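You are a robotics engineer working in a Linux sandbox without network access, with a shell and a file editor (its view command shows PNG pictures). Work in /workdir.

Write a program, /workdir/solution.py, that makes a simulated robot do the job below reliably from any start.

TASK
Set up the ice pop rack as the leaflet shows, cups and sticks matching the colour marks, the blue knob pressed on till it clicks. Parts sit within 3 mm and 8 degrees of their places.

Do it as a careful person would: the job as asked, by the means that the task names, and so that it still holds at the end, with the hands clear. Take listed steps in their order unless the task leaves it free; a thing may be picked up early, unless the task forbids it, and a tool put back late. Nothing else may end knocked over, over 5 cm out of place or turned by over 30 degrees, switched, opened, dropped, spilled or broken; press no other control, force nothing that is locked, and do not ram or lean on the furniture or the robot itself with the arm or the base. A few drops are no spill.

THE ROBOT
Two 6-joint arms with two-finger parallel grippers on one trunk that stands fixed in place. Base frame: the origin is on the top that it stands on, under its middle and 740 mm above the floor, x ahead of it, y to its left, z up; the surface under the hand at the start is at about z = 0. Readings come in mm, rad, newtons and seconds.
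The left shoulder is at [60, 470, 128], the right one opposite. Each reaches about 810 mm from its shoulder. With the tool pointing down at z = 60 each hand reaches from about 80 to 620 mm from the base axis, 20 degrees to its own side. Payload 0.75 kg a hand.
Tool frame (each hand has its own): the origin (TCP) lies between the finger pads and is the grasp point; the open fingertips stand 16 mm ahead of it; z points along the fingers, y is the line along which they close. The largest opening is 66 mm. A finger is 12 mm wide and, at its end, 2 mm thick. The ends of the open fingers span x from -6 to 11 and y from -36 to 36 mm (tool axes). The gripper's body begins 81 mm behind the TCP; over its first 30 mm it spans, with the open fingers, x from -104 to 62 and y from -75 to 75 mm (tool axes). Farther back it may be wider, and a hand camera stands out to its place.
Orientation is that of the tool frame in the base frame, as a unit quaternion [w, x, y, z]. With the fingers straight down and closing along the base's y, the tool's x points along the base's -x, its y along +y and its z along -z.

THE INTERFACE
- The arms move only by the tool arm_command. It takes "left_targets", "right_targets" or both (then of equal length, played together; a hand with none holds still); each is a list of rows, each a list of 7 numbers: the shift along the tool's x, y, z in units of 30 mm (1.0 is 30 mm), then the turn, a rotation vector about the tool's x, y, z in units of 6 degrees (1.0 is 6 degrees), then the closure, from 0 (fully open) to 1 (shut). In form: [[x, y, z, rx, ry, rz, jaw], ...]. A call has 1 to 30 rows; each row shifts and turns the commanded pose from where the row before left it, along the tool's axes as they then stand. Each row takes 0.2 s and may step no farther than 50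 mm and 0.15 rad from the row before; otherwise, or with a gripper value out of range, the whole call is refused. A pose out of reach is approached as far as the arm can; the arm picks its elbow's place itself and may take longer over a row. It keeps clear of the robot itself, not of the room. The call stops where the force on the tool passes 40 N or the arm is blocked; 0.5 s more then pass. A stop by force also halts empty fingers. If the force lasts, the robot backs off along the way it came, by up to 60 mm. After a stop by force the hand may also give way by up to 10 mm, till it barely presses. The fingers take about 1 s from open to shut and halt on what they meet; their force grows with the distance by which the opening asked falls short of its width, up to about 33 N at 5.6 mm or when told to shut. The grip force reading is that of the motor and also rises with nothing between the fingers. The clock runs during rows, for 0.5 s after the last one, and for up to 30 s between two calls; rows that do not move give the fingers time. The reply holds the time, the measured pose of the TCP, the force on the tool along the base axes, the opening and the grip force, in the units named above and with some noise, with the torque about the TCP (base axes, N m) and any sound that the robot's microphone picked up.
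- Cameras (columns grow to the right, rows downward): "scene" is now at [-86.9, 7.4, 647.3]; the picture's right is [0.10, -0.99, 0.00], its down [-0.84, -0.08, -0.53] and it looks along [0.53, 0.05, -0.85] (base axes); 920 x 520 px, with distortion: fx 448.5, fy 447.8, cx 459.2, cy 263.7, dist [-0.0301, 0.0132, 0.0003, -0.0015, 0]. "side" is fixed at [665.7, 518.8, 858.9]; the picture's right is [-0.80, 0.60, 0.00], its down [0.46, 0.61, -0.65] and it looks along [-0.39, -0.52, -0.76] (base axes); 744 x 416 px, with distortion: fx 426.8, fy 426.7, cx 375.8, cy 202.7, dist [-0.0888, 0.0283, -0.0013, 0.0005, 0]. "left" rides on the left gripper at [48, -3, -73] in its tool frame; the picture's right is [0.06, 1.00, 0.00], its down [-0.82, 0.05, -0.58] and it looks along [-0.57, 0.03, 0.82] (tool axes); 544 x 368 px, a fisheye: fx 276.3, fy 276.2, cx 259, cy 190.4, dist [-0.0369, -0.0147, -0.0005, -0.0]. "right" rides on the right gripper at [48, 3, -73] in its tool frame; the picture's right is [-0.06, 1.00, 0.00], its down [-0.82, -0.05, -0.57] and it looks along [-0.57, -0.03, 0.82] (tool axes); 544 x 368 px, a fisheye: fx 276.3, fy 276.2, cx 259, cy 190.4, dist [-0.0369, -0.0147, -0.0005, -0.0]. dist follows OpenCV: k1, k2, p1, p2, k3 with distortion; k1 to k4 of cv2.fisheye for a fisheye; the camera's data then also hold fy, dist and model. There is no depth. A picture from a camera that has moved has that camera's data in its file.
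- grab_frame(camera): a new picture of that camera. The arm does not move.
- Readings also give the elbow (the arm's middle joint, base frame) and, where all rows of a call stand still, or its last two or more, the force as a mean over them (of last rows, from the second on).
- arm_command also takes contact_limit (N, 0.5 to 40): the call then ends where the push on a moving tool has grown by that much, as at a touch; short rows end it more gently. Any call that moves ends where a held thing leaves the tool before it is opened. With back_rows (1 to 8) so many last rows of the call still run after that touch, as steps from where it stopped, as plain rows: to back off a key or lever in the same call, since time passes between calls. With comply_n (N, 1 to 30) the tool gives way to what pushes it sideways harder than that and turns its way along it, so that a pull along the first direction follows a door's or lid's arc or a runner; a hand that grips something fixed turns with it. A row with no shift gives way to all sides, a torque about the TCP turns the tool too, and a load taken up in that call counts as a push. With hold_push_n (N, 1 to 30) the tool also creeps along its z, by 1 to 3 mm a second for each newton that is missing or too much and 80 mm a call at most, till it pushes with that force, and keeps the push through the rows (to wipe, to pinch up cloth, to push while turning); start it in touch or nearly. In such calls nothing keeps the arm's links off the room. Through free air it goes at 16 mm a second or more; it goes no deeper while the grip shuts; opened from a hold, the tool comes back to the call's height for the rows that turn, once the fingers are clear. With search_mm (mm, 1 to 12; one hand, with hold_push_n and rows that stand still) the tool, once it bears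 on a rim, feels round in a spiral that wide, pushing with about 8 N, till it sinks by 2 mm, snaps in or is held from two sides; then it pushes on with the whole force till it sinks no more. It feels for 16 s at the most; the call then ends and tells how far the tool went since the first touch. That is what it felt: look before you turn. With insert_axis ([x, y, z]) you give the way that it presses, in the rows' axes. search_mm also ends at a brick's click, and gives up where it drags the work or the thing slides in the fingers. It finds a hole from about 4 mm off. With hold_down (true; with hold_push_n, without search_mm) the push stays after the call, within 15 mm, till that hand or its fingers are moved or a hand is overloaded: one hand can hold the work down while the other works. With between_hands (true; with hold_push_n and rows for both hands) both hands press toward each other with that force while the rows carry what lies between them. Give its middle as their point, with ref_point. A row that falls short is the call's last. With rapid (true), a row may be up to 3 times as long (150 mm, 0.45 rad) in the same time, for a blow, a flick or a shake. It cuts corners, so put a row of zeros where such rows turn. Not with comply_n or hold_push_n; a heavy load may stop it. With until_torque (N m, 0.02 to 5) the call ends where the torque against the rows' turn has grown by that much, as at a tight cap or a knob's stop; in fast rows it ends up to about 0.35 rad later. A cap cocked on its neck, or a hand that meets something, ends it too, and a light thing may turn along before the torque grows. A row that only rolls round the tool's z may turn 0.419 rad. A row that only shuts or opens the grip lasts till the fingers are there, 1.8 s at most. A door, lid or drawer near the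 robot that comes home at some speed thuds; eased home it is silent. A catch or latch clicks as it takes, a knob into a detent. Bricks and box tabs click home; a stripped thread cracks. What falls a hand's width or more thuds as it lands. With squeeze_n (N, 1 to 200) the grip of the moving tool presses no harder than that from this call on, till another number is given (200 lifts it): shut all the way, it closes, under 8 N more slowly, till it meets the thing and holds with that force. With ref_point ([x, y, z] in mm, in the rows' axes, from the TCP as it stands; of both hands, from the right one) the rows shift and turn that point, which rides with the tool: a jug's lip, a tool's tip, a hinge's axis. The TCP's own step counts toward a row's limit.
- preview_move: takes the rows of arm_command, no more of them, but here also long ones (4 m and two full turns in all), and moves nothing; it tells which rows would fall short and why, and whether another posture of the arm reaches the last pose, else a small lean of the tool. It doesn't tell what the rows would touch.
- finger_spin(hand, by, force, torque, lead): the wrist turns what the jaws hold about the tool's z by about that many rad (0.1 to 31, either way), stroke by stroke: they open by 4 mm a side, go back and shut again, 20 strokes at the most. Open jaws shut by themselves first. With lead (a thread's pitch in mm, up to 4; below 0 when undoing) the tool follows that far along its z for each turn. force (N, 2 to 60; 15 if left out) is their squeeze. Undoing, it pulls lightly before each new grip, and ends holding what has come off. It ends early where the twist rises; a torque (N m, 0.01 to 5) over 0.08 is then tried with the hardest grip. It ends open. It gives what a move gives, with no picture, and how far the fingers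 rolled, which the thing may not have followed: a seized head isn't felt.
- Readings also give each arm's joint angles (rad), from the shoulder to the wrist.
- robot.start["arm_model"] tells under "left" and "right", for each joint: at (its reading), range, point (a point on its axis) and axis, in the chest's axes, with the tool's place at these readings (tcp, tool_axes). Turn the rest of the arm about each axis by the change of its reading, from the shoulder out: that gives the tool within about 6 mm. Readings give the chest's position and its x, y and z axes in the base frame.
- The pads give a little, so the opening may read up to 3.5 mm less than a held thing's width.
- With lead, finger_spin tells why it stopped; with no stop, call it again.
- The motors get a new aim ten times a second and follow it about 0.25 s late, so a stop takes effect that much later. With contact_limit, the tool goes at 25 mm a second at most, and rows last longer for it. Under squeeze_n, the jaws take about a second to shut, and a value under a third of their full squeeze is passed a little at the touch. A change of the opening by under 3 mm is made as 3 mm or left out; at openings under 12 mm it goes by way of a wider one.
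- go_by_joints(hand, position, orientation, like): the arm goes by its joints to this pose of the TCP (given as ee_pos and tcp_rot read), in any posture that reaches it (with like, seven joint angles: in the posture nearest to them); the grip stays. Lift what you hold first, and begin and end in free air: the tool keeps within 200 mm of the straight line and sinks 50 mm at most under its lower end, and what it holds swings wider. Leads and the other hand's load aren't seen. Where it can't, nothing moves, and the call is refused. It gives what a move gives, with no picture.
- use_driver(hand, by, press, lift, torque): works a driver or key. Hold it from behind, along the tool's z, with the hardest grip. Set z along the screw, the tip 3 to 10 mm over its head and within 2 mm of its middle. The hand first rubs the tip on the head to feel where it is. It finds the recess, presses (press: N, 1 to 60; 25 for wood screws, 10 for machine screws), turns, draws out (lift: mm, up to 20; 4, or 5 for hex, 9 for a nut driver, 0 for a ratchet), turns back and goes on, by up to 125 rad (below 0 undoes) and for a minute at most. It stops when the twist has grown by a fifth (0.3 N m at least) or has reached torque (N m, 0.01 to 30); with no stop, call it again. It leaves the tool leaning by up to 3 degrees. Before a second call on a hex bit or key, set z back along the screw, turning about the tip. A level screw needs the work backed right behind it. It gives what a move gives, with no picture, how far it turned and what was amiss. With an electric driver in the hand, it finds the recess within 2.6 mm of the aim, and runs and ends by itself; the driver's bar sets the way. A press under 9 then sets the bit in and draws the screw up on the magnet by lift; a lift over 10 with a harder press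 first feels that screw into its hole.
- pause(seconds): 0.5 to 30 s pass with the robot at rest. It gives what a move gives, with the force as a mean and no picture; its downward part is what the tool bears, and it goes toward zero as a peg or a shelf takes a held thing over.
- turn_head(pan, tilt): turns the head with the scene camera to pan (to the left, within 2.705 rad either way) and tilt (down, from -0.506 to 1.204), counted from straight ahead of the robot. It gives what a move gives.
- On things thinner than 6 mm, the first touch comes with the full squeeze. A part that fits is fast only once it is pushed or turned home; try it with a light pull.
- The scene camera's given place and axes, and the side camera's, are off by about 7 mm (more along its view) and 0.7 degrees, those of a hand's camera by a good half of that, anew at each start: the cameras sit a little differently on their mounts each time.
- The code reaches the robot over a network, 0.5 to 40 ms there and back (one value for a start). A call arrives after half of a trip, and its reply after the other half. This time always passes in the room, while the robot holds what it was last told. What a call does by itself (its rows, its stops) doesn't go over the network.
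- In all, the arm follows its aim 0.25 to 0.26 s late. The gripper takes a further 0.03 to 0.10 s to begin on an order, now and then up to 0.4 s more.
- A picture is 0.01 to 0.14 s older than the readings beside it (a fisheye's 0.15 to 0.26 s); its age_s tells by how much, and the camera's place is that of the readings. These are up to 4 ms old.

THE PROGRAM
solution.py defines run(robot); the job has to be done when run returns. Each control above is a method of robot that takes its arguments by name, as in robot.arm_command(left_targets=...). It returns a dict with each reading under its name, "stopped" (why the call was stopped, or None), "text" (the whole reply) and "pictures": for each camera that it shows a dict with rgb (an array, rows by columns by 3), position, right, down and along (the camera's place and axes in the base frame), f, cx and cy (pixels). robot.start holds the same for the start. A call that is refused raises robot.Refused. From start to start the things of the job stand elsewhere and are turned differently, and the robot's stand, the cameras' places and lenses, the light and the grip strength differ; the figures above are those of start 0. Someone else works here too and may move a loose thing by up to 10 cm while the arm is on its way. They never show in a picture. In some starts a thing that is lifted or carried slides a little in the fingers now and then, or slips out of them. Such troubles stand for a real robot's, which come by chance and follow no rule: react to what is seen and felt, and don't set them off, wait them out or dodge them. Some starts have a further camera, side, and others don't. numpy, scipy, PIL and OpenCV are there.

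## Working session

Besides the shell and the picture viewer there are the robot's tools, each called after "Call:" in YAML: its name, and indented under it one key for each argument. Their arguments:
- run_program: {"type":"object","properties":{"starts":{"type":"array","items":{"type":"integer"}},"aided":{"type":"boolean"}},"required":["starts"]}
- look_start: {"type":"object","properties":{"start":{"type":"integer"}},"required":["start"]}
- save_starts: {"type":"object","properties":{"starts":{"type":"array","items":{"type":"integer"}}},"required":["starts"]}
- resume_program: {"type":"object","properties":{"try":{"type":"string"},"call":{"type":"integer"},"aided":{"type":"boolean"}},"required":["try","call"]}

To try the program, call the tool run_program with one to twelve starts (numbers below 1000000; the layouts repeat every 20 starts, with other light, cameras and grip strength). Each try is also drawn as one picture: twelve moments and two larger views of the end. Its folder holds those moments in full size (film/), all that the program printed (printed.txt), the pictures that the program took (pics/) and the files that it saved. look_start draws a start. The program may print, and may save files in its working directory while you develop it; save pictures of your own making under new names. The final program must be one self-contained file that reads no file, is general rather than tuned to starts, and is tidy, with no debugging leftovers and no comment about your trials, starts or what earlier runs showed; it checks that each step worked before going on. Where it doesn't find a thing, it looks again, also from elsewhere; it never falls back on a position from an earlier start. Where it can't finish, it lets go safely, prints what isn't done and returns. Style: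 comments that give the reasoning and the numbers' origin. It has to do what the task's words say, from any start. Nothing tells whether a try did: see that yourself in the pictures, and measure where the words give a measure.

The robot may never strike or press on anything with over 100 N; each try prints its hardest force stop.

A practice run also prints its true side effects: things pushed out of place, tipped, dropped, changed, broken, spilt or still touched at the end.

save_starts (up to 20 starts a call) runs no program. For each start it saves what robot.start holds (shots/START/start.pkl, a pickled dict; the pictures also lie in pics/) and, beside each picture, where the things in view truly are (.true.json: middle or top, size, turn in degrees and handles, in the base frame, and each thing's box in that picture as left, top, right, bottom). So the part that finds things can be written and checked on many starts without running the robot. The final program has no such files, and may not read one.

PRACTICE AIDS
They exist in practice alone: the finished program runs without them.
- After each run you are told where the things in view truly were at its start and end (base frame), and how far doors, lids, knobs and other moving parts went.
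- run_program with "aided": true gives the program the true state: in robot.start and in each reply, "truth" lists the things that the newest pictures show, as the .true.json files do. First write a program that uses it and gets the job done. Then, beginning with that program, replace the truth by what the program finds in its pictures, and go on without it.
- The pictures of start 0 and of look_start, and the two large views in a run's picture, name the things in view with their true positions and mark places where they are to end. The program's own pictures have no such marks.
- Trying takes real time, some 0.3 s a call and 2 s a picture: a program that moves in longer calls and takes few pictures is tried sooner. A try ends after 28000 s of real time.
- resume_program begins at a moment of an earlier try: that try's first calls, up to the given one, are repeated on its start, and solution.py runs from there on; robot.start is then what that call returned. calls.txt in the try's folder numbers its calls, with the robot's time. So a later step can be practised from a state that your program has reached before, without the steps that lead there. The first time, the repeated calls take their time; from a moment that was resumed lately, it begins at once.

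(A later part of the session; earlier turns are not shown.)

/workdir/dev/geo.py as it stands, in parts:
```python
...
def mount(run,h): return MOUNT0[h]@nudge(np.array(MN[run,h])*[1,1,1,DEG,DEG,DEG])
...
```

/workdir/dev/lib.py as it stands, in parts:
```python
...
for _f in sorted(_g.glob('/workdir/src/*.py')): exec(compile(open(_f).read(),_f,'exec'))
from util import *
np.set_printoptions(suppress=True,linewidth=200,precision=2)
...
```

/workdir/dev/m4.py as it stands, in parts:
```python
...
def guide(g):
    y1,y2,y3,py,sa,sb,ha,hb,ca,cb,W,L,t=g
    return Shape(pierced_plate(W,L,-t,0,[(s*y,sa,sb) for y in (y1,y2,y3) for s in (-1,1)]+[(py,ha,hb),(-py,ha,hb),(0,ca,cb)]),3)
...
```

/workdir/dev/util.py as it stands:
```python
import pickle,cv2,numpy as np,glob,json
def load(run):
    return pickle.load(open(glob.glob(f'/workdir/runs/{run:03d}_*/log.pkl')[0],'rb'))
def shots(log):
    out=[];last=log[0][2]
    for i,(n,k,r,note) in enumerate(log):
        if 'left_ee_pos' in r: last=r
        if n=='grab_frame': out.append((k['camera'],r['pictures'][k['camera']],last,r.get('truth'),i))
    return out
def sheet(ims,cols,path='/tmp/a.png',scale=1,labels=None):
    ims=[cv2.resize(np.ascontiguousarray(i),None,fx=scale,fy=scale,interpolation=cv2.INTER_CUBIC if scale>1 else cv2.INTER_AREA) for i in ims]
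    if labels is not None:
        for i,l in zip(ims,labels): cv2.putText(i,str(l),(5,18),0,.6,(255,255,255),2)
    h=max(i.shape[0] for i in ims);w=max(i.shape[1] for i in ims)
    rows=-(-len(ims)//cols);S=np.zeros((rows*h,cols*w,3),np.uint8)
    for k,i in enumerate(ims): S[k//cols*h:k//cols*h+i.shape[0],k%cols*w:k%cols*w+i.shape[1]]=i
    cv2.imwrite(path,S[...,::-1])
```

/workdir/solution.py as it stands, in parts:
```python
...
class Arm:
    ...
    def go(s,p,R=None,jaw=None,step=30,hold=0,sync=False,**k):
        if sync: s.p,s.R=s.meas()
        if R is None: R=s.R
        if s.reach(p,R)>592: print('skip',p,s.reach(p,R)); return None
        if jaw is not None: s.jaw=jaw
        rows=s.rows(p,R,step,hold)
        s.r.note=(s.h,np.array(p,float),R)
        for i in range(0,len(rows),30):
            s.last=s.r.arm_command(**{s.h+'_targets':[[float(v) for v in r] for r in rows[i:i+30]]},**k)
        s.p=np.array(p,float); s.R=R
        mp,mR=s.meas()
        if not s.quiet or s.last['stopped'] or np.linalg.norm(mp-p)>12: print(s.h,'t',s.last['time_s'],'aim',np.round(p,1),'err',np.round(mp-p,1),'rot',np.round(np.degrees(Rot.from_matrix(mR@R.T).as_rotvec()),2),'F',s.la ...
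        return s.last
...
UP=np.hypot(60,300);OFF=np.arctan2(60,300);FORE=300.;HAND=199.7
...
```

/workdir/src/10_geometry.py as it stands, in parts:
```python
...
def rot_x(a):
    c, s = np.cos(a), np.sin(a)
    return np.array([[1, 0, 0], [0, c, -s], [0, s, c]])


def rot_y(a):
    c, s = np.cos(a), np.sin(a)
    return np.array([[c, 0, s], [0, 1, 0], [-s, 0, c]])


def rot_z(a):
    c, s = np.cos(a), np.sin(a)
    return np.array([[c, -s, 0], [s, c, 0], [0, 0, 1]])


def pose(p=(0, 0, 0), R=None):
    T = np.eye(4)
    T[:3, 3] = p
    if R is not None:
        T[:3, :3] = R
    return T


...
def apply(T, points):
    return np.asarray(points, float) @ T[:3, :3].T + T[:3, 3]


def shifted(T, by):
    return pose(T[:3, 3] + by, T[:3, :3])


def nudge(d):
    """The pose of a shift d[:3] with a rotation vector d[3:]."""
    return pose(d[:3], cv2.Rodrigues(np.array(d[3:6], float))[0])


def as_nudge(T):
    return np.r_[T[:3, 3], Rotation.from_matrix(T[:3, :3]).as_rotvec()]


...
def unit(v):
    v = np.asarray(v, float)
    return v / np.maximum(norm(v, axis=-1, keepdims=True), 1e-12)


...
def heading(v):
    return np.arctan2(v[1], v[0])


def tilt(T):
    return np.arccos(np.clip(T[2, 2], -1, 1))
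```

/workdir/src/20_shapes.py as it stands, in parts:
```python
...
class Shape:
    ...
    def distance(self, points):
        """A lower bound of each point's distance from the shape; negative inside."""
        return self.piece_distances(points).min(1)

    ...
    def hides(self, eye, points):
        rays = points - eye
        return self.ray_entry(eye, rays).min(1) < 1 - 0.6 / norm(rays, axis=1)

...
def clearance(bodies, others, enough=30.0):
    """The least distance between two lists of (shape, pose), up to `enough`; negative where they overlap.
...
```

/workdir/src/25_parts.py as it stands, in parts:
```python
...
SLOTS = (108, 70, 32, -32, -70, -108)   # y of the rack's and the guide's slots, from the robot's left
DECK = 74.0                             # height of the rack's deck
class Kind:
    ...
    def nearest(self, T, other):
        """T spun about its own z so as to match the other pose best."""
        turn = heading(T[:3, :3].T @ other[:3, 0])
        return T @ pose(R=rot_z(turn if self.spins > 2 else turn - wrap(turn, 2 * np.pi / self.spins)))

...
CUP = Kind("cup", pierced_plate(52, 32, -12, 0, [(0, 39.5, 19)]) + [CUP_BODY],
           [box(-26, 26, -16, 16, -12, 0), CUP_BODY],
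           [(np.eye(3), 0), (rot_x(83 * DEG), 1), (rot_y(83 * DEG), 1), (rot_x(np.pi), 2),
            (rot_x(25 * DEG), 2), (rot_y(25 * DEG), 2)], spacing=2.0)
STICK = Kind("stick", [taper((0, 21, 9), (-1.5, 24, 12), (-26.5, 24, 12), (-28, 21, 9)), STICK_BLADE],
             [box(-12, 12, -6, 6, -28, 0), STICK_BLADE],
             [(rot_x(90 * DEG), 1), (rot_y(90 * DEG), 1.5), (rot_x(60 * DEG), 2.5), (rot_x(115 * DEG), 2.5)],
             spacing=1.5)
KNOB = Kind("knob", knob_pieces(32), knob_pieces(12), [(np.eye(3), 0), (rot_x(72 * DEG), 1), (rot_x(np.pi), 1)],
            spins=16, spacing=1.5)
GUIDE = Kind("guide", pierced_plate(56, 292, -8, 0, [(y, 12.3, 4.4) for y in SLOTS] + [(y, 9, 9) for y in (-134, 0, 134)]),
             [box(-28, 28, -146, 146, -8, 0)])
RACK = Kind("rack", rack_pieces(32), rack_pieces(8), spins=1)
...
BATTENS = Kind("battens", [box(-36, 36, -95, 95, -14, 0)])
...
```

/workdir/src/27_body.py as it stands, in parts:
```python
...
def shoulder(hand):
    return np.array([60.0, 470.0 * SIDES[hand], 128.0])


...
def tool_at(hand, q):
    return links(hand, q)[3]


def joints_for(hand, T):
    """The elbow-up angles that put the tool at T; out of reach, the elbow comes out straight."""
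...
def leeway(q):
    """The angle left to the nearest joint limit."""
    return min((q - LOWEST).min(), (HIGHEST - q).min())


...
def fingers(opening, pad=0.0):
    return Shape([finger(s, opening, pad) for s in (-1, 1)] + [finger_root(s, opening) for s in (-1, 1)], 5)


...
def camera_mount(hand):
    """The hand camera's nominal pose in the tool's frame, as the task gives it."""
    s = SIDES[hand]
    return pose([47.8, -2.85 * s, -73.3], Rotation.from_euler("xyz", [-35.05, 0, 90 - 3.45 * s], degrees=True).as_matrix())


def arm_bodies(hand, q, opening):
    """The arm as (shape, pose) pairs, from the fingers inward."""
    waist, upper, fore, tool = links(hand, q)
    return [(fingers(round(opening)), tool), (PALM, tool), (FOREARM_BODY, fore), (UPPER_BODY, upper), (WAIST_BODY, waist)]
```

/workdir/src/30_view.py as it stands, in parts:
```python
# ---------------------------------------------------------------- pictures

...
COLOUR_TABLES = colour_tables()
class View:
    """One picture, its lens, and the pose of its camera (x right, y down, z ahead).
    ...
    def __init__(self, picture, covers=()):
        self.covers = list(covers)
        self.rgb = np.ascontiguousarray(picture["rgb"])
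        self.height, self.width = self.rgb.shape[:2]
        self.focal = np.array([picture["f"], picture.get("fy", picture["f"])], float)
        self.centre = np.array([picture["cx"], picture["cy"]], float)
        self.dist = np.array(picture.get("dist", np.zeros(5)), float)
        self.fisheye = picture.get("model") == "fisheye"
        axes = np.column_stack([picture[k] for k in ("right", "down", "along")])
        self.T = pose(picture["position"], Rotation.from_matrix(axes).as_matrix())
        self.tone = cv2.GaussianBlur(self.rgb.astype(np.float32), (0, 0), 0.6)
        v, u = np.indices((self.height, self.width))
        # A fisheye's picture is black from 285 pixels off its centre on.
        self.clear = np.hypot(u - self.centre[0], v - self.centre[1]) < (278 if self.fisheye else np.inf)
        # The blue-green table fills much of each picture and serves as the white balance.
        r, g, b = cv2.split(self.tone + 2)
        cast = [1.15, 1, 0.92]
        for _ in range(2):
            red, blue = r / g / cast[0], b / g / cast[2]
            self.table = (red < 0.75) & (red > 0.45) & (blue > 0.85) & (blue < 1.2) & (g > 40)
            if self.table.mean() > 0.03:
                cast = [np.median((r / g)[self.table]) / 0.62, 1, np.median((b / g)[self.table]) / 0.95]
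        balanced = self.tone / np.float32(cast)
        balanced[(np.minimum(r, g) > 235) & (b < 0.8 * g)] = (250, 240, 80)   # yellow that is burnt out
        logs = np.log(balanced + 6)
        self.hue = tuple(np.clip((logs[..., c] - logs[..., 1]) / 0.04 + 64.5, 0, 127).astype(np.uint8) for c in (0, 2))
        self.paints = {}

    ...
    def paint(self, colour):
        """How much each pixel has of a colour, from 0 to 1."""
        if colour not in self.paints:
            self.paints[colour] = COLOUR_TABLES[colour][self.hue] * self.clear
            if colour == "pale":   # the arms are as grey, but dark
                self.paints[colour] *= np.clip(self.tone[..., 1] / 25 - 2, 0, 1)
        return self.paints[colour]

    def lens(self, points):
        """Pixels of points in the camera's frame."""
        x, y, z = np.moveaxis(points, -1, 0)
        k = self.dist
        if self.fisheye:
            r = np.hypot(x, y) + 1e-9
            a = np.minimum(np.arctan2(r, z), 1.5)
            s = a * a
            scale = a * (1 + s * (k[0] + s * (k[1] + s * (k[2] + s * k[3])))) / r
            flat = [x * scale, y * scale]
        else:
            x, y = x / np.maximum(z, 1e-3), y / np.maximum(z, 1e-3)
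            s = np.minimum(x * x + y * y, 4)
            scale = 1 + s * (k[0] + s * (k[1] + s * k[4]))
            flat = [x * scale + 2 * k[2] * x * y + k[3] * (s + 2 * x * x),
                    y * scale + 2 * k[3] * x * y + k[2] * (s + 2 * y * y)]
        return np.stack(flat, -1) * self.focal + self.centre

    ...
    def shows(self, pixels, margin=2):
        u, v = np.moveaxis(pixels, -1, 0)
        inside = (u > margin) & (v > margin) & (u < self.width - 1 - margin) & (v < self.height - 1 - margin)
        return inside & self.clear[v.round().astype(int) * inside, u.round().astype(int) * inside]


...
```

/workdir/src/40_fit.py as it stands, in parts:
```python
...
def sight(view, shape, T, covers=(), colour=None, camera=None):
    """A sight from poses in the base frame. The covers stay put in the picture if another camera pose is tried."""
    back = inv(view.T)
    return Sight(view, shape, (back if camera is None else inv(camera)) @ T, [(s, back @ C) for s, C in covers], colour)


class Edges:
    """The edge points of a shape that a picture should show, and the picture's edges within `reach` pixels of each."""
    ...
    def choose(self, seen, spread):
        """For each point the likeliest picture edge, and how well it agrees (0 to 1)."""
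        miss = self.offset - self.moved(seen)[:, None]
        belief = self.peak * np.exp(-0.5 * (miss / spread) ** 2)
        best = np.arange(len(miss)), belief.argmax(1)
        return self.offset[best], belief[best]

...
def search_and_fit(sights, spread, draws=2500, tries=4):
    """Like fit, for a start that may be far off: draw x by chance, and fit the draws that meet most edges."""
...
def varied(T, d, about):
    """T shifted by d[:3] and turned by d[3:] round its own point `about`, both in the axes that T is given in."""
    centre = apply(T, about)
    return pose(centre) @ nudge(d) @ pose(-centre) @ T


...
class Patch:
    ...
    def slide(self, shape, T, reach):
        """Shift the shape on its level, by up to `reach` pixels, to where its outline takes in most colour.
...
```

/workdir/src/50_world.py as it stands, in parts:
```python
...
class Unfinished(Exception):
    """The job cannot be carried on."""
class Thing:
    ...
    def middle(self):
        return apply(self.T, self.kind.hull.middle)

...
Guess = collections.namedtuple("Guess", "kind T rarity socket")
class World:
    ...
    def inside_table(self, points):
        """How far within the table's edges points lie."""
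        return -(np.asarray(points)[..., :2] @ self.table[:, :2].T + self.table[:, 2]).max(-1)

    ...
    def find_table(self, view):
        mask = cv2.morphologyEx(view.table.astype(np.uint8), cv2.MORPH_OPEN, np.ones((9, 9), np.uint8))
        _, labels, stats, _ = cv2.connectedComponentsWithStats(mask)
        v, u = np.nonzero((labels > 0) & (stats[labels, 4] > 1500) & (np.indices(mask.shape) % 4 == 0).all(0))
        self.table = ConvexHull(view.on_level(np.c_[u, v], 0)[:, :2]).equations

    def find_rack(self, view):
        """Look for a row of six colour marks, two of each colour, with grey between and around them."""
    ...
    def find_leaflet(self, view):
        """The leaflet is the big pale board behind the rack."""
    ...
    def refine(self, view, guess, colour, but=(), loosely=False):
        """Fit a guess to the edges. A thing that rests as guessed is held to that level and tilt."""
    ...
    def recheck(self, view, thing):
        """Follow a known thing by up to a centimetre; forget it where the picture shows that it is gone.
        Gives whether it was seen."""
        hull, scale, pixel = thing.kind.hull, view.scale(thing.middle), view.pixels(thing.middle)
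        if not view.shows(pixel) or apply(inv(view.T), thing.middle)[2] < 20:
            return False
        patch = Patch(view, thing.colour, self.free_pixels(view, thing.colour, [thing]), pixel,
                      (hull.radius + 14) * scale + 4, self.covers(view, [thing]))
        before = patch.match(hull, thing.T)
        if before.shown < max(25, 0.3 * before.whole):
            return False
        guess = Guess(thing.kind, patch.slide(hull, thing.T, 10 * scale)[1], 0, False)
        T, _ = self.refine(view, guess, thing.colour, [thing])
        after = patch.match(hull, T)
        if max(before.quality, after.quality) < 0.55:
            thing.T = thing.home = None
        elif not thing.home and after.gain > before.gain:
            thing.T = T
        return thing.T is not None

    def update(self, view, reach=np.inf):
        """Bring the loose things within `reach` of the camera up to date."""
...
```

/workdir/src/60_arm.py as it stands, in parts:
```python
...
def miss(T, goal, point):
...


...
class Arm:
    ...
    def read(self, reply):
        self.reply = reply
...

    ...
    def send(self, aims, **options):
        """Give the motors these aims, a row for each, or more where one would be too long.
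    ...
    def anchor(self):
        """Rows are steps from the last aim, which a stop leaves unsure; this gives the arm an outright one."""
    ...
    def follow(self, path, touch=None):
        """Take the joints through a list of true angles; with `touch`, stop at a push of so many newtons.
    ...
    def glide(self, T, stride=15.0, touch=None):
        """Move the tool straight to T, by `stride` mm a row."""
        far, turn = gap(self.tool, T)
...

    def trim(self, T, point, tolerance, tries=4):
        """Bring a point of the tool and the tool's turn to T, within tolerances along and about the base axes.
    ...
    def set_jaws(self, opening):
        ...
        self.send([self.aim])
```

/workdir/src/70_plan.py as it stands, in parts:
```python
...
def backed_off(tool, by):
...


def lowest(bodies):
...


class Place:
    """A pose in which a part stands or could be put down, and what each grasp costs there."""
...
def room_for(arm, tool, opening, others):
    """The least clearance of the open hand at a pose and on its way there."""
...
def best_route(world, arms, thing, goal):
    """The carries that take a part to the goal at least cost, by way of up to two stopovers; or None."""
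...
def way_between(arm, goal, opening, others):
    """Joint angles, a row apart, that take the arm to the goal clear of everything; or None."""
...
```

```bash
cd /workdir; python - <<'E'
p='/workdir/src/30_view.py';s=open(p).read()
a=s.index('        if colour not in self.paints:');b=s.index('    def lens(')
s=s[:a]+'''        if colour not in self.paints:
            light = np.clip(self.tone.max(2) / 35 - 1.3, 0, 1)   # the robot is grey too, but dark
            share = 1 - light if colour == "dark" else COLOUR_TABLES[colour][self.hue]
            self.paints[colour] = share * self.clear * (light if colour == "pale" else 1)
        return self.paints[colour]

'''+s[b:]
open(p,'w').write(s)
p='/workdir/src/25_parts.py';s=open(p).read()
s=s.rstrip('\n')+'''
ENTRY = {CUP: 62, STICK: 56, KNOB: 12, GUIDE: 20}   # how far over its seat a part begins to go in


'''
open(p,'w').write(s)
p='/workdir/src/50_world.py';s=open(p).read()
s=s.replace('''        guess = Guess(thing.kind, patch.slide(hull, thing.T, 10 * scale)[1], 0, False)
        T, _ = self.refine(view, guess, thing.colour, [thing])
''','''        guess = Guess(thing.kind, patch.slide(hull, thing.T, 10 * scale)[1], 0, False)
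        T, _ = self.refine(view, guess, thing.colour, [thing], view.fisheye and 0.4 < thing.T[2, 2] < 0.995)
''').replace("after.gain > before.gain","after.quality > max(before.quality - 0.05, 0.55)")
open(p,'w').write(s)
E
cat > src/80_job.py <<'E'
# ---------------------------------------------------------------- the job

Seat = collections.namedtuple("Seat", "kind colour y z")   # where a part's top ends up, in the rack's frame


def tool_pose(at, camera_side, lean):
    """The tool pointing down with its camera toward a heading, and leaning that way."""
    return pose(at, rot_z(camera_side) @ rot_x(np.pi) @ rot_y(-lean))


class Job:
    def __init__(self, robot):
        self.robot, self.world = robot, World()
        self.arms = [Arm(robot, hand) for hand in SIDES]
        self.head_error = np.eye(4)

    # ---- looking and getting about

    def look(self, arm=None):
        """A picture from an arm's camera, or from the head's."""
        camera = arm.hand if arm else "scene"
        covers = [(STAND, np.eye(4))] + [b for other in self.arms if other is not arm for b in other.bodies()]
        if arm:
            covers.append((fingers(round(arm.opening), 1.0), arm.tool))
        view = View(self.robot.grab_frame(camera=camera)["pictures"][camera], covers)
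        view.T = arm.tool @ arm.mount if arm else view.T @ self.head_error
        return view

    def obstacles(self, arm):
        return self.world.bodies() + [(STAND, np.eye(4))] + [b for other in self.arms if other is not arm for b in other.bodies()]

    def travel(self, arm, goal, opening=None):
        """Take an arm to these joint angles, with the other one parked. Gives whether it got there."""
        if goal is not PARKED:
            for other in self.arms:
                if other is not arm:
                    self.park(other)
        for _ in range(3):
            arm.anchor()
            path = way_between(arm, goal, max(opening or 0, arm.opening), self.obstacles(arm))
            if path is None:
                note("no way")  #D
                return False
            if opening is not None:
                arm.jaw = 1 - opening / WIDEST
            if arm.follow(path):
                return True
        return False

    def park(self, arm):
        if np.abs(arm.q - PARKED).max() > 0.15 and not self.travel(arm, PARKED):
            raise Unfinished(f"the {arm.hand} arm finds no free way back")

    def can_stand(self, arm, tool, room):
        q = joints_for(arm.hand, tool)
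        bodies = arm_bodies(arm.hand, q, WIDEST)[:3]
        return leeway(q) > 0.1 and lowest(bodies) > 110 and clearance(bodies, self.obstacles(arm), room) >= room

    # ---- getting to know the table and the robot

    def find_fixtures(self):
        """Find the rack and the leaflet, turning the head where they don't show."""
        world = self.world
        for head in (None, (0.0, 1.0), (0.4, 0.95), (-0.4, 0.95), (0.0, 0.75)):
            if head:
                self.robot.turn_head(pan=head[0], tilt=head[1])
            view = self.look()
            world.find_table(view)
            if world.find_rack(view) and world.find_leaflet(view):
                return view
        raise Unfinished("the rack or its leaflet is not to be seen")

    def calibrate(self, scene):
        """The readings are off by some degrees in each joint, and each camera sits a little off its mount.
        The fingers show how a hand's camera sits, and the rack, seen from three sides by each, shows the rest."""
        world, sightings = self.world, []
        guess = np.r_[world.rack.T[:2, 3], heading(world.rack.T[:, 0])]

        def errors(x):
            rack = pose((x[0], x[1], DECK), rot_z(x[2]))
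            found = [miss(tool_at(arm.hand, angles + x[3:].reshape(2, 6)[self.arms.index(arm)]) @ arm.mount,
                          rack @ inv(seen), (0, 0, 100)) / np.repeat([0.8, 0.005], 3) for arm, angles, seen in sightings]
            return np.r_[(x[:3] - guess) / (12, 12, 0.015), x[3:] / np.tile(np.repeat([0.012, 0.04], 3), 2), *found]

        for arm in self.arms:
            side, shots = SIDES[arm.hand], []
            for at, camera_side, lean, opening in (((0, 150, 125), 90, 10, 66), ((-90, 90, 125), 170, 5, 50),
                                                   ((0, 70, 120), 90, 35, 34)):
                tool = world.rack.T @ tool_pose(np.multiply(at, (1, side, 1)), side * camera_side * DEG, lean * DEG)
                inward = unit((shoulder(arm.hand) - tool[:3, 3]) * (1, 1, 0))
                tool = next((T for by in range(0, 240, 20) if self.can_stand(arm, T := shifted(tool, by * inward), 30)), None)
                if tool is not None and self.travel(arm, joints_for(arm.hand, tool), opening):
                    shots.append((self.look(arm), arm.angles, arm.opening))
            nominal = arm.mount
            found = search_and_fit(lambda d: [Sight(view, blade, inv(nominal @ nudge(d)) @ pose((0, s * opening / 2, 0)), [], "dark")
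                                              for view, _, opening in shots for s, blade in FINGER_BLADES.items()],
                                   [2.2, 2.2, 4, 0.004, 0.004, 0.004])
            arm.mount = nominal @ nudge(found.x)
            note("mount", arm.hand, found.x * [1, 1, 1, 57, 57, 57], np.array(found.shares))  #D
            for view, angles, opening in shots:
                tool = tool_at(arm.hand, angles + arm.offsets)
                view.T = tool @ arm.mount
                covers = [(fingers(round(opening), 1.0), tool)]
                known = any(a is arm for a, _, _ in sightings)
                found = search_and_fit(lambda d: [sight(view, RACK.shape, world.rack.T, covers, camera=view.T @ nudge(d))],
                                       np.repeat([4, 0.015] if known else [9, 0.04], 3), 4000, 6)
                note("rack", found.x * [1, 1, 1, 57, 57, 57], found.shares[0])  #D
                show("cal", [sight(view, RACK.shape, world.rack.T, covers, camera=view.T @ nudge(found.x))])  #D
                if found.shares[0] > 0.55:
                    sightings.append((arm, angles, inv(view.T @ nudge(found.x)) @ world.rack.T))
                    x = least_squares(errors, np.r_[guess, np.zeros(12)], loss="soft_l1", f_scale=2).x
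                    world.rack.T = pose((x[0], x[1], DECK), rot_z(x[2]))
                    self.arms[0].offsets, self.arms[1].offsets = x[3:].reshape(2, 6)
            if not any(a is arm for a, _, _ in sightings):
                raise Unfinished(f"the {arm.hand} hand's camera doesn't make out the rack")
        note("offsets", x[:2], x[2:] / DEG, "\n", errors(x)[15:].reshape(-1, 6))  #D
        found = search_and_fit(lambda d: [sight(scene, RACK.shape, world.rack.T, scene.covers, camera=scene.T @ nudge(d))],
                               [5, 5, 9, 0.008, 0.008, 0.008])
        self.head_error = nudge(found.x)
        note("head", found.x * [1, 1, 1, 57, 57, 57], found.shares)  #D
        scene = View(scene.picture, scene.covers)
        scene.T = scene.T @ self.head_error
        world.find_table(scene)
        world.find_leaflet(scene)
        return scene

    def survey(self):
        for arm in self.arms:
            self.park(arm)
        view = self.look()
        self.world.update(view)
        show_world("survey", self.world, view)  #D
        return view

    def unseen(self, view, points):
        """Which points a picture doesn't show."""
        own = apply(inv(view.T), points)
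        hidden = ~view.shows(view.lens(own), 15) | (own[:, 2] < 20) | (norm(own, axis=1) > (380 if view.fisheye else np.inf))
        for shape, T in view.covers + self.world.bodies():
            back = inv(T)
            hidden[~hidden] = shape.hides(apply(back, view.T[:3, 3]), apply(back, points[~hidden]))
        return hidden

    def hunt(self, wanted):
        """Look with the head, then with the hands into what was hidden from it, till one of these things is found."""
        world, view = self.world, self.survey()
        grid = np.array(list(itertools.product(range(-40, 720, 22), range(-700, 701, 22), [8.0])))
        grid = grid[(world.inside_table(grid) > 30) & (STAND.distance(grid) > 10)]
        for shape, T in world.bodies():
            grid = grid[shape.distance(apply(inv(T), grid)) > 6]
        grid = grid[apply(inv(world.leaflet.T), grid)[:, 0] < np.where(np.abs(grid[:, 1] - world.leaflet.T[1, 3]) < 210, 0, 150)]
        points, rng = grid[self.unseen(view, grid)], np.random.default_rng(len(grid))
        lens = self.look(self.arms[0]) if all(t.T is None for t in wanted) else None
        for _ in range(12):
            if any(t.T is not None for t in wanted):
                return
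            if len(points) < 6:
                points = grid
            options = []
            for target in points[rng.integers(len(points), size=150)]:
                arm = self.arms[rng.integers(2)]
                tool = tool_pose((0, 0, 0), rng.uniform(-np.pi, np.pi), rng.uniform(-35, 25) * DEG)
                # The clearest part of a hand's picture lies 15 degrees off the fingers' way, beside their tips.
                sightline = tool[:3, :3] @ (-0.26, 0, 0.97)
                tool[:3, 3] = target - rng.uniform(220, 280) * sightline - tool[:3, :3] @ arm.mount[:3, 3]
                if self.can_stand(arm, tool, 25):
                    lens.T, lens.covers = tool @ arm.mount, [(fingers(WIDEST), tool)]
                    options.append((self.unseen(lens, points).sum(), arm, tool))
            if options:
                _, arm, tool = min(options, key=lambda o: o[0])
                if self.travel(arm, joints_for(arm.hand, tool), WIDEST):
                    view = self.look(arm)
                    world.update(view, 400)
                    show_world("hunt", world, view)  #D
                    points = points[self.unseen(view, points)]
        if all(t.T is None for t in wanted):
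            raise Unfinished(f"{wanted[0]} is not to be found")

    # ---- taking and putting

    def take(self, thing, carry):
        """Look at a part from close by, and lift it. Gives False, with empty hands, where it is not as planned."""
        world, arm, grasp = self.world, carry.arm, carry.grasp
        planned = carry.tool @ inv(grasp.tool)
        if not self.travel(arm, joints_for(arm.hand, backed_off(carry.tool, STANDOFF)), grasp.opening):
            return False
        view = self.look(arm)
        thing.T = None
        world.update(view, 260)
        show_world("hover", world, view, thing)  #D
        for back, slack in ((22, 20), (0, 6)):
            if thing.T is None:
                break
            T = thing.kind.nearest(thing.T, planned)
            tool, (far, turn) = T @ grasp.tool, gap(T, planned)
            note("seen off by", as_nudge(inv(planned) @ T) * [1, 1, 1, 57, 57, 57])  #D
            if far > slack or turn > 20 * DEG or room_for(arm, tool, grasp.opening, world.bodies([thing])) < -1:
                break
            planned = T
            if back:
                arm.glide(backed_off(tool, back))
                view = self.look(arm)
                world.recheck(view, thing)
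                show_world("near", world, view, thing)  #D
                continue
            arm.trim(backed_off(tool, 20), PAD, (1.5, 1.5, 4, 0.03, 0.03, 0.03))
            arm.glide(tool, 5, touch=12)
            note("at grasp", miss(arm.tool, tool, PAD) * [1, 1, 1, 57, 57, 57])  #D
            if norm(miss(arm.tool, tool, PAD)[:3]) < 5 and arm.trim(tool, PAD, (2.5, 2.5, 1.5, 0.05, 0.05, 0.05)):
                arm.set_jaws(0)
                note("width", arm.opening, miss(arm.tool, tool, PAD) * [1, 1, 1, 57, 57, 57])  #D
                if abs(arm.opening + 1.2 - grasp.width) < 3:
                    # Shutting centres the part between the fingers and squares it to them.
                    d = as_nudge(inv(arm.tool) @ tool) * (1, 0, 1, 0, 1, 0)
                    rise = Place(world, thing, T).rise
                    arm.load, arm.grip, arm.width = thing, nudge(d) @ inv(grasp.tool), arm.opening
                    thing.T, thing.held, thing.home = None, True, None
                    arm.glide(shifted(arm.tool, (rise + 4) * UP), 10)
                    return True
                arm.set_jaws(grasp.opening)
        if gap(arm.tool, backed_off(carry.tool, STANDOFF))[0] > 15:
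            arm.glide(backed_off(arm.tool, 40))
        return False

    def see_grip(self, arm, view):
        """Measure how the part sits in the fingers; it may have slid or swung."""
        thing, about = arm.load, apply(inv(arm.grip), PAD)
        own = view.covers[-1:]

        def sights(d):
            return [sight(view, thing.kind.shape, arm.tool @ varied(arm.grip, d, about), own, thing.colour)]

        near = fit(sights, [2.5, 1, 2.5, 0.025, 0.08, 0.025], (10, 5, 3))
        wide = search_and_fit(sights, [5, 1, 6, 0.025, 0.25, 0.025], 1500, 2)
        found = wide if wide.shares[0] > near.shares[0] + 0.04 else near
        note("grip", found.x * [1, 1, 1, 57, 57, 57], near.shares[0], wide.shares[0])  #D
        if found.shares[0] > 0.3:
            arm.grip = varied(arm.grip, found.x, about)
        view.covers.append((thing.kind.hull, arm.tool @ arm.grip))

    def see_holder(self, view, holder, seat, but=()):
        """Where a picture puts a seat of the rack or the guide; what is left of the arm's error cancels that way."""
        covers, about = self.world.covers(view, [holder, *but]), apply(inv(holder.T), seat[:3, 3])
        found = fit(lambda d: [sight(view, holder.kind.shape, varied(holder.T, d, about), covers)],
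                    np.repeat([2.5, 0.012], 3), (8, 4, 3))
        note("holder", found.x * [1, 1, 1, 57, 57, 57], found.shares[0])  #D
        self.last = sight(view, holder.kind.shape, varied(holder.T, found.x, about), covers)  #D
        return varied(seat, found.x, (0, 0, 0)) if found.shares[0] > 0.35 else seat

    def aim_at(self, arm, holder, seat):
        view = self.look(arm)
        self.see_grip(arm, view)
        seat = self.see_holder(view, holder, seat)
        show("aim", [self.last, sight(view, arm.load.kind.shape, arm.tool @ arm.grip, view.covers[-2:-1], arm.load.colour)])  #D
        return seat

    def insert(self, arm, holder, nominal):
        """Lower the held part into its seat. Gives whether it went in."""
        kind = arm.load.kind
        foot = np.array([0, 0, -2 * kind.hull.half[2]])
        tolerance = {CUP: (1.2, 1.2, 3, 0.02, 0.02, 0.02), GUIDE: (0.7, 0.7, 2, 0.012, 0.03, 0.005),
                     KNOB: (0.7, 0.7, 2, 0.03, 0.03, 0.2), STICK: (1, 0.3, 1.5, 0.03, 0.03, 0.03)}[kind]

        def tool_for(height):
            return seat @ pose(height * UP) @ inv(arm.grip)

        seat = self.aim_at(arm, holder, nominal)
        for _ in range(5):
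            arm.glide(tool_for(ENTRY[kind] + 5), 10)
            for _ in range(3):
                arm.trim(tool_for(ENTRY[kind] + 5), apply(arm.grip, foot), tolerance)
                seat = self.aim_at(arm, holder, nominal)
                error = miss(arm.tool, tool_for(ENTRY[kind] + 5), apply(arm.grip, foot))
                note("error", error * [1, 1, 1, 57, 57, 57])  #D
                if np.abs(error / tolerance).max() < 1.5:
                    break
            end = 6 if kind is KNOB else 0
            for height, stride in ((max(ENTRY[kind] - 8, end), 2.5), (end, 5)):
                through = arm.glide(tool_for(height), stride, touch=8)
                at = apply(inv(seat) @ arm.tool @ arm.grip, foot) - foot
                note("down", at, arm.reply[arm.hand + "_contact_force"])  #D
                if not through:
                    break
            if at[2] < end + 4:
                return kind is not KNOB or self.press(arm, seat)
        return False

    def press(self, arm, seat):
        start = arm.aim
        for by in range(2, 40, 3):
            arm.send([joints_for(arm.hand, shifted(tool_at(arm.hand, start), -by * UP))])
            note("press", by, apply(inv(seat) @ arm.tool @ arm.grip, (0, 0, 0)), arm.reply[arm.hand + "_contact_force"], arm.reply["text"].split("time_s")[0], arm.reply["text"].split("\n")[-1])  #D
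            if "click" in arm.reply["text"] or arm.reply["stopped"]:
                break
        arm.follow([arm.q + 0.002 * np.array([0, -1, 0, 0, 0, 0])])
        return True

    def set_down(self, arm, T):
        """Put the held part on the table, after a look at the spot. Gives whether it got there."""
        view = self.look(arm)
        self.see_grip(arm, view)
        self.world.update(view, 260)
        if clearance([(arm.load.kind.hull, T)], self.world.bodies(), 10) < 10:
            return False
        arm.glide(shifted(T, 8 * UP) @ inv(arm.grip))
        arm.trim(shifted(T, 8 * UP) @ inv(arm.grip), PAD, (5, 5, 3, 0.025, 0.025, 0.1))
        arm.glide(shifted(T, -2 * UP) @ inv(arm.grip), 2.5, touch=6)
        note("set down", (arm.tool @ arm.grip)[2, 3] - T[2, 3])  #D
        return True

    def let_go(self, arm, opening):
        thing, arm.load = arm.load, None
        thing.T, thing.held = arm.tool @ arm.grip, False
        arm.set_jaws(opening)
        arm.glide(backed_off(arm.tool, STANDOFF - 10), 8)

    def put(self, carry):
        arm, place = carry.arm, carry.place
        over = shifted(carry.end, (place.rise + 8) * UP) @ inv(arm.grip)
        if not self.travel(arm, joints_for(arm.hand, over)):
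            raise Unfinished(f"there is no free way for {arm.load}")
        if not (self.insert(arm, place.holder, carry.end) if place.holder else self.set_down(arm, carry.end)):
            raise Unfinished(f"{arm.load} doesn't go in")
        self.let_go(arm, carry.grasp.opening)

    def check(self, arm, thing, seat):
        """See whether a part sits in its seat, within 2.5 mm and 6 degrees."""
        world, view = self.world, self.look(arm)
        nominal = self.seat_pose(seat)
        there = self.see_holder(view, self.holder(seat), nominal)
        thing.T = None
        T, share = world.refine(view, Guess(thing.kind, there, 0, True), thing.colour, loosely=True)
        T = thing.kind.nearest(T, there)
        far, turn = gap(T, there)
        note("check", thing, as_nudge(inv(there) @ T) * [1, 1, 1, 57, 57, 57], share)  #D
        show("check", [self.last, sight(view, thing.kind.shape, T, world.covers(view), thing.colour)])  #D
        if share > 0.4 and far < 2.5 and turn < 6 * DEG:
            thing.T, thing.home = T @ inv(there) @ nominal if thing.kind is GUIDE else nominal, seat
        else:
            world.update(view, 260)

    # ---- the leaflet's steps

    def seat_pose(self, seat):
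        if seat.kind in (KNOB, STICK):
            return self.world.guide.T @ pose((0, seat.y, seat.z - 20))
        return self.world.rack.T @ pose((0, seat.y, seat.z))

    def holder(self, seat):
        return self.world.guide if seat.kind in (KNOB, STICK) else self.world.rack

    def seats(self):
        """In the leaflet's order: cups on the left, then on the right, guide, knob, sticks on the left, then on the right."""
        marks = list(zip(self.world.marks, SLOTS))
        return ([Seat(CUP, colour, y, 12) for colour, y in marks] + [Seat(GUIDE, "pale", 0, 20), Seat(KNOB, "blue", 0, 46)]
                + [Seat(STICK, colour, y, 48) for colour, y in marks])

    def open_seats(self):
        return [seat for seat in self.seats() if all(t.home != seat for t in self.world.loose)]

    def route(self, thing, seat):
        return best_route(self.world, self.arms, thing, Place(self.world, thing, self.seat_pose(seat), self.holder(seat)))

    def work_on(self, seat):
        """Carry a part one stage toward a seat."""
        things = [t for t in self.world.loose if (t.kind, t.colour) == seat[:2] and not t.home]
        if all(t.T is None for t in things):
            self.hunt(things)
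        # Of two like parts, the one farther to the left serves the left seat, if it can be had.
        for thing in sorted((t for t in things if t.T is not None), key=lambda t: -t.middle[1] * np.sign(seat.y)):
            if found := self.route(thing, seat):
                break
        else:
            raise Unfinished(f"no grasp takes {things[0]} to its place")
        route = found[1]
        note("=====", thing, thing.middle, seat.y, [(c.arm.hand, c.grasp.width, round(c.grasp.lean / DEG), round(c.cost, 1)) for c in route])  #D
        arm = route[0].arm
        try:
            if self.take(thing, route[0]):
                self.put(route[0])
                if len(route) == 1:
                    self.check(arm, thing, seat)
        except Slipped:
            note("SLIPPED", arm.reply["text"].split("time_s")[0])  #D
            arm.load, thing.held = None, False
            arm.glide(shifted(arm.tool, 30 * UP))
            self.survey()

    def work(self):
        for arm in self.arms:
            self.park(arm)
        scene = self.find_fixtures()
        self.world.update(scene)
        scene = self.calibrate(scene)
        for thing in self.world.loose:
            thing.T = None
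        self.world.update(scene)
        show_world("survey", self.world, scene)  #D
        tries = collections.Counter()
        while seats := self.open_seats():
            tries[seats[0]] += 1
            if tries[seats[0]] > 10:
                raise Unfinished(f"the {seats[0].kind.name} won't stay in its place")
            self.work_on(seats[0])
        for arm in self.arms:
            self.park(arm)


def run(robot):
    robot = dev_begin(robot)  #D
    job = Job(robot)
    try:
        job.work()
        print("The rack is set up.")
    except Unfinished as trouble:
        print(f"Not finished: {trouble}.")
    finally:  #D
        dev_end(job)  #D
E
sed -i 's/        self.covers = list(covers)/        self.picture, self.covers = picture, list(covers)/' src/30_view.py
cat > dev/hooks.py <<'E'


# ---------------------------------------------------------------- development only
import pickle as _pickle, time as _time, traceback as _tb, os as _os
np.set_printoptions(suppress=True, linewidth=200, precision=2)
_D = {"n": 0, "t": 0, "log": [], "pic": 0, "t0": _time.time(), "truth": None, "dir": "."}


def note(*a):
    print(f"[{_D['n']} {_D['t']:.0f}s]", *[f"{x:.2f}" if isinstance(x, float) else x for x in a], flush=True)


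def show(name, sights):
    if not sights or _D["dir"] is None:
        return
    v = sights[0].view
    k = 2 if v.fisheye else 1.5
    im = cv2.resize(v.rgb, None, fx=k, fy=k, interpolation=cv2.INTER_CUBIC)
    for s in sights:
        e = Edges(s, 3)
        if len(e.points):
            for p, b in zip(e.start, e.choose(s.seen, 1.0)[1]):
                cv2.circle(im, tuple(int(round(x)) for x in ((p + .5) * k - .5) * 8), 7, (255, 0, 255) if b < .3 else (0, 0, 255), -1, cv2.LINE_AA, 3)
    cv2.imwrite(f"{_D['dir']}/v{_D['n']:04d}_{name}.jpg", (im[::-1, ::-1] if v.fisheye else im)[..., ::-1], [1, 80])


def show_world(name, w, v, thing=None):
    ts = [t for t in w.known() if t.kind is not BATTENS and (not v.fisheye or norm(t.middle - v.T[:3, 3]) < 400)]
    show(name, [sight(v, t.kind.shape, t.T, w.covers(v, [t])) for t in ts])
    lost = [str(t) for t in w.loose if t.T is None and not t.held]
    if thing is not None and thing.T is not None:
        tr = [t for t in _D["truth"] or [] if t["name"].endswith(thing.kind.name)]
        tr = min(tr, key=lambda t: norm(thing.middle - t["centre"]), default=None)
        note(name, thing.middle, f"tilt {tilt(thing.T) / DEG:.0f}", *(["true off", thing.middle - tr["centre"], tr["tilt"]] if tr else []), *(["lost", lost] if lost else []))
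    else:
        note(name, "lost", lost)


class _Spy:
    def __init__(s, robot):
        s._r, s.start, s.Refused = robot, robot.start, robot.Refused
        s._add("start", {}, robot.start)

    def _add(s, n, k, r):
        d = {a: b for a, b in r.items() if a != "pictures"}
        d["pictures"] = {c: dict(p, rgb=cv2.imencode(".png", p["rgb"])[1]) for c, p in r.get("pictures", {}).items()}
        _D["log"].append((n, k, d, None))
        _D["t"] = r.get("time_s", _D["t"])
        if "truth" in r and n == "grab_frame":
            _D["truth"] = r["truth"]["things"] if isinstance(r["truth"], dict) else r["truth"]
        extra = [l for l in r.get("text", "").split("\n") if "sound" in l or "hear" in l or "microphone" in l]
        if extra:
            note("SOUND", extra)

    def __getattr__(s, n):
        def f(**k):
            _D["n"] += 1
            try:
                r = getattr(s._r, n)(**k)
            except s.Refused as e:
                note("REFUSED", n, e)
                _D["log"].append((n, k, {"refused": str(e)}, None))
                raise
            s._add(n, k, r)
            return r
        return f


def dev_begin(robot):
    return _Spy(robot)


def dev_end(job):
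    note("real", _time.time() - _D["t0"], "cpu", _time.process_time(), "pictures", sum(l[0] == "grab_frame" for l in _D["log"]))
    if _D["dir"] == ".":
        _pickle.dump(_D["log"], open("log.pkl", "wb"))
E
cat > dev/build.py <<'E'
import glob,sys
s=''.join(open(f).read() for f in sorted(glob.glob('/workdir/src/*.py')))
if 'final' in sys.argv: s=''.join(l for l in s.splitlines(True) if not l.rstrip().endswith('#D'))
else: s+=open('/workdir/dev/hooks.py').read()
compile(s,'solution','exec');open('/workdir/solution.py','w').write(s);print(len(s.splitlines()),'lines')
E
sed -i "s#^from util import \*#exec(open('/workdir/dev/hooks.py').read());_D['dir']=None\nfrom util import *#" dev/lib.py
python - <<'E'
p='/workdir/dev/util.py';s=open(p).read()
s=s.replace('''def load(run):
    return pickle.load(open(glob.glob(f'/workdir/runs/{run:03d}_*/log.pkl')[0],'rb'))''','''def load(run):
    L=pickle.load(open(glob.glob(f'/workdir/runs/{run:03d}_*/log.pkl')[0],'rb'))
    for l in L:
        for p in l[2].get('pictures',{}).values():
            if p['rgb'].ndim<3: p['rgb']=cv2.imdecode(p['rgb'],1)
    return L''')
open(p,'w').write(s)
E
cat > /tmp/t.py <<'E'
import sys,time; sys.path.insert(0,'/workdir/dev')
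from lib import *
S=shots(load(4))
for h,r in (('left',(0,2,3)),('right',(6,8,9))):
    sh=[(View(S[i][1]),S[i][2][h+'_width']) for i in r];nominal=camera_mount(h);t=time.time()
    found = search_and_fit(lambda d: [Sight(view, blade, inv(nominal @ nudge(d)) @ pose((0, s * opening / 2, 0)), [], "dark") for view, opening in sh for s, blade in FINGER_BLADES.items()],[2.2, 2.2, 4, 0.004, 0.004, 0.004])
    print(found.x*[1,1,1,57,57,57],np.array(found.shares),time.time()-t)
E
python /tmp/t.py; python dev/build.py; df -h /workdir | tail -1
```

```text
[ 1.53 -0.26 -4.63 -0.1  -0.15  0.12] [0.79 0.76 0.71 0.68 0.75 0.73] 0.5931892395019531
[ 2.02 -2.32  3.58 -0.05 -0.08  0.08] [0.78 0.74 0.76 0.63 0.78 0.63] 0.5420441627502441
1811 lines
/dev/vda        252G  1.6G   80G   2% /
```

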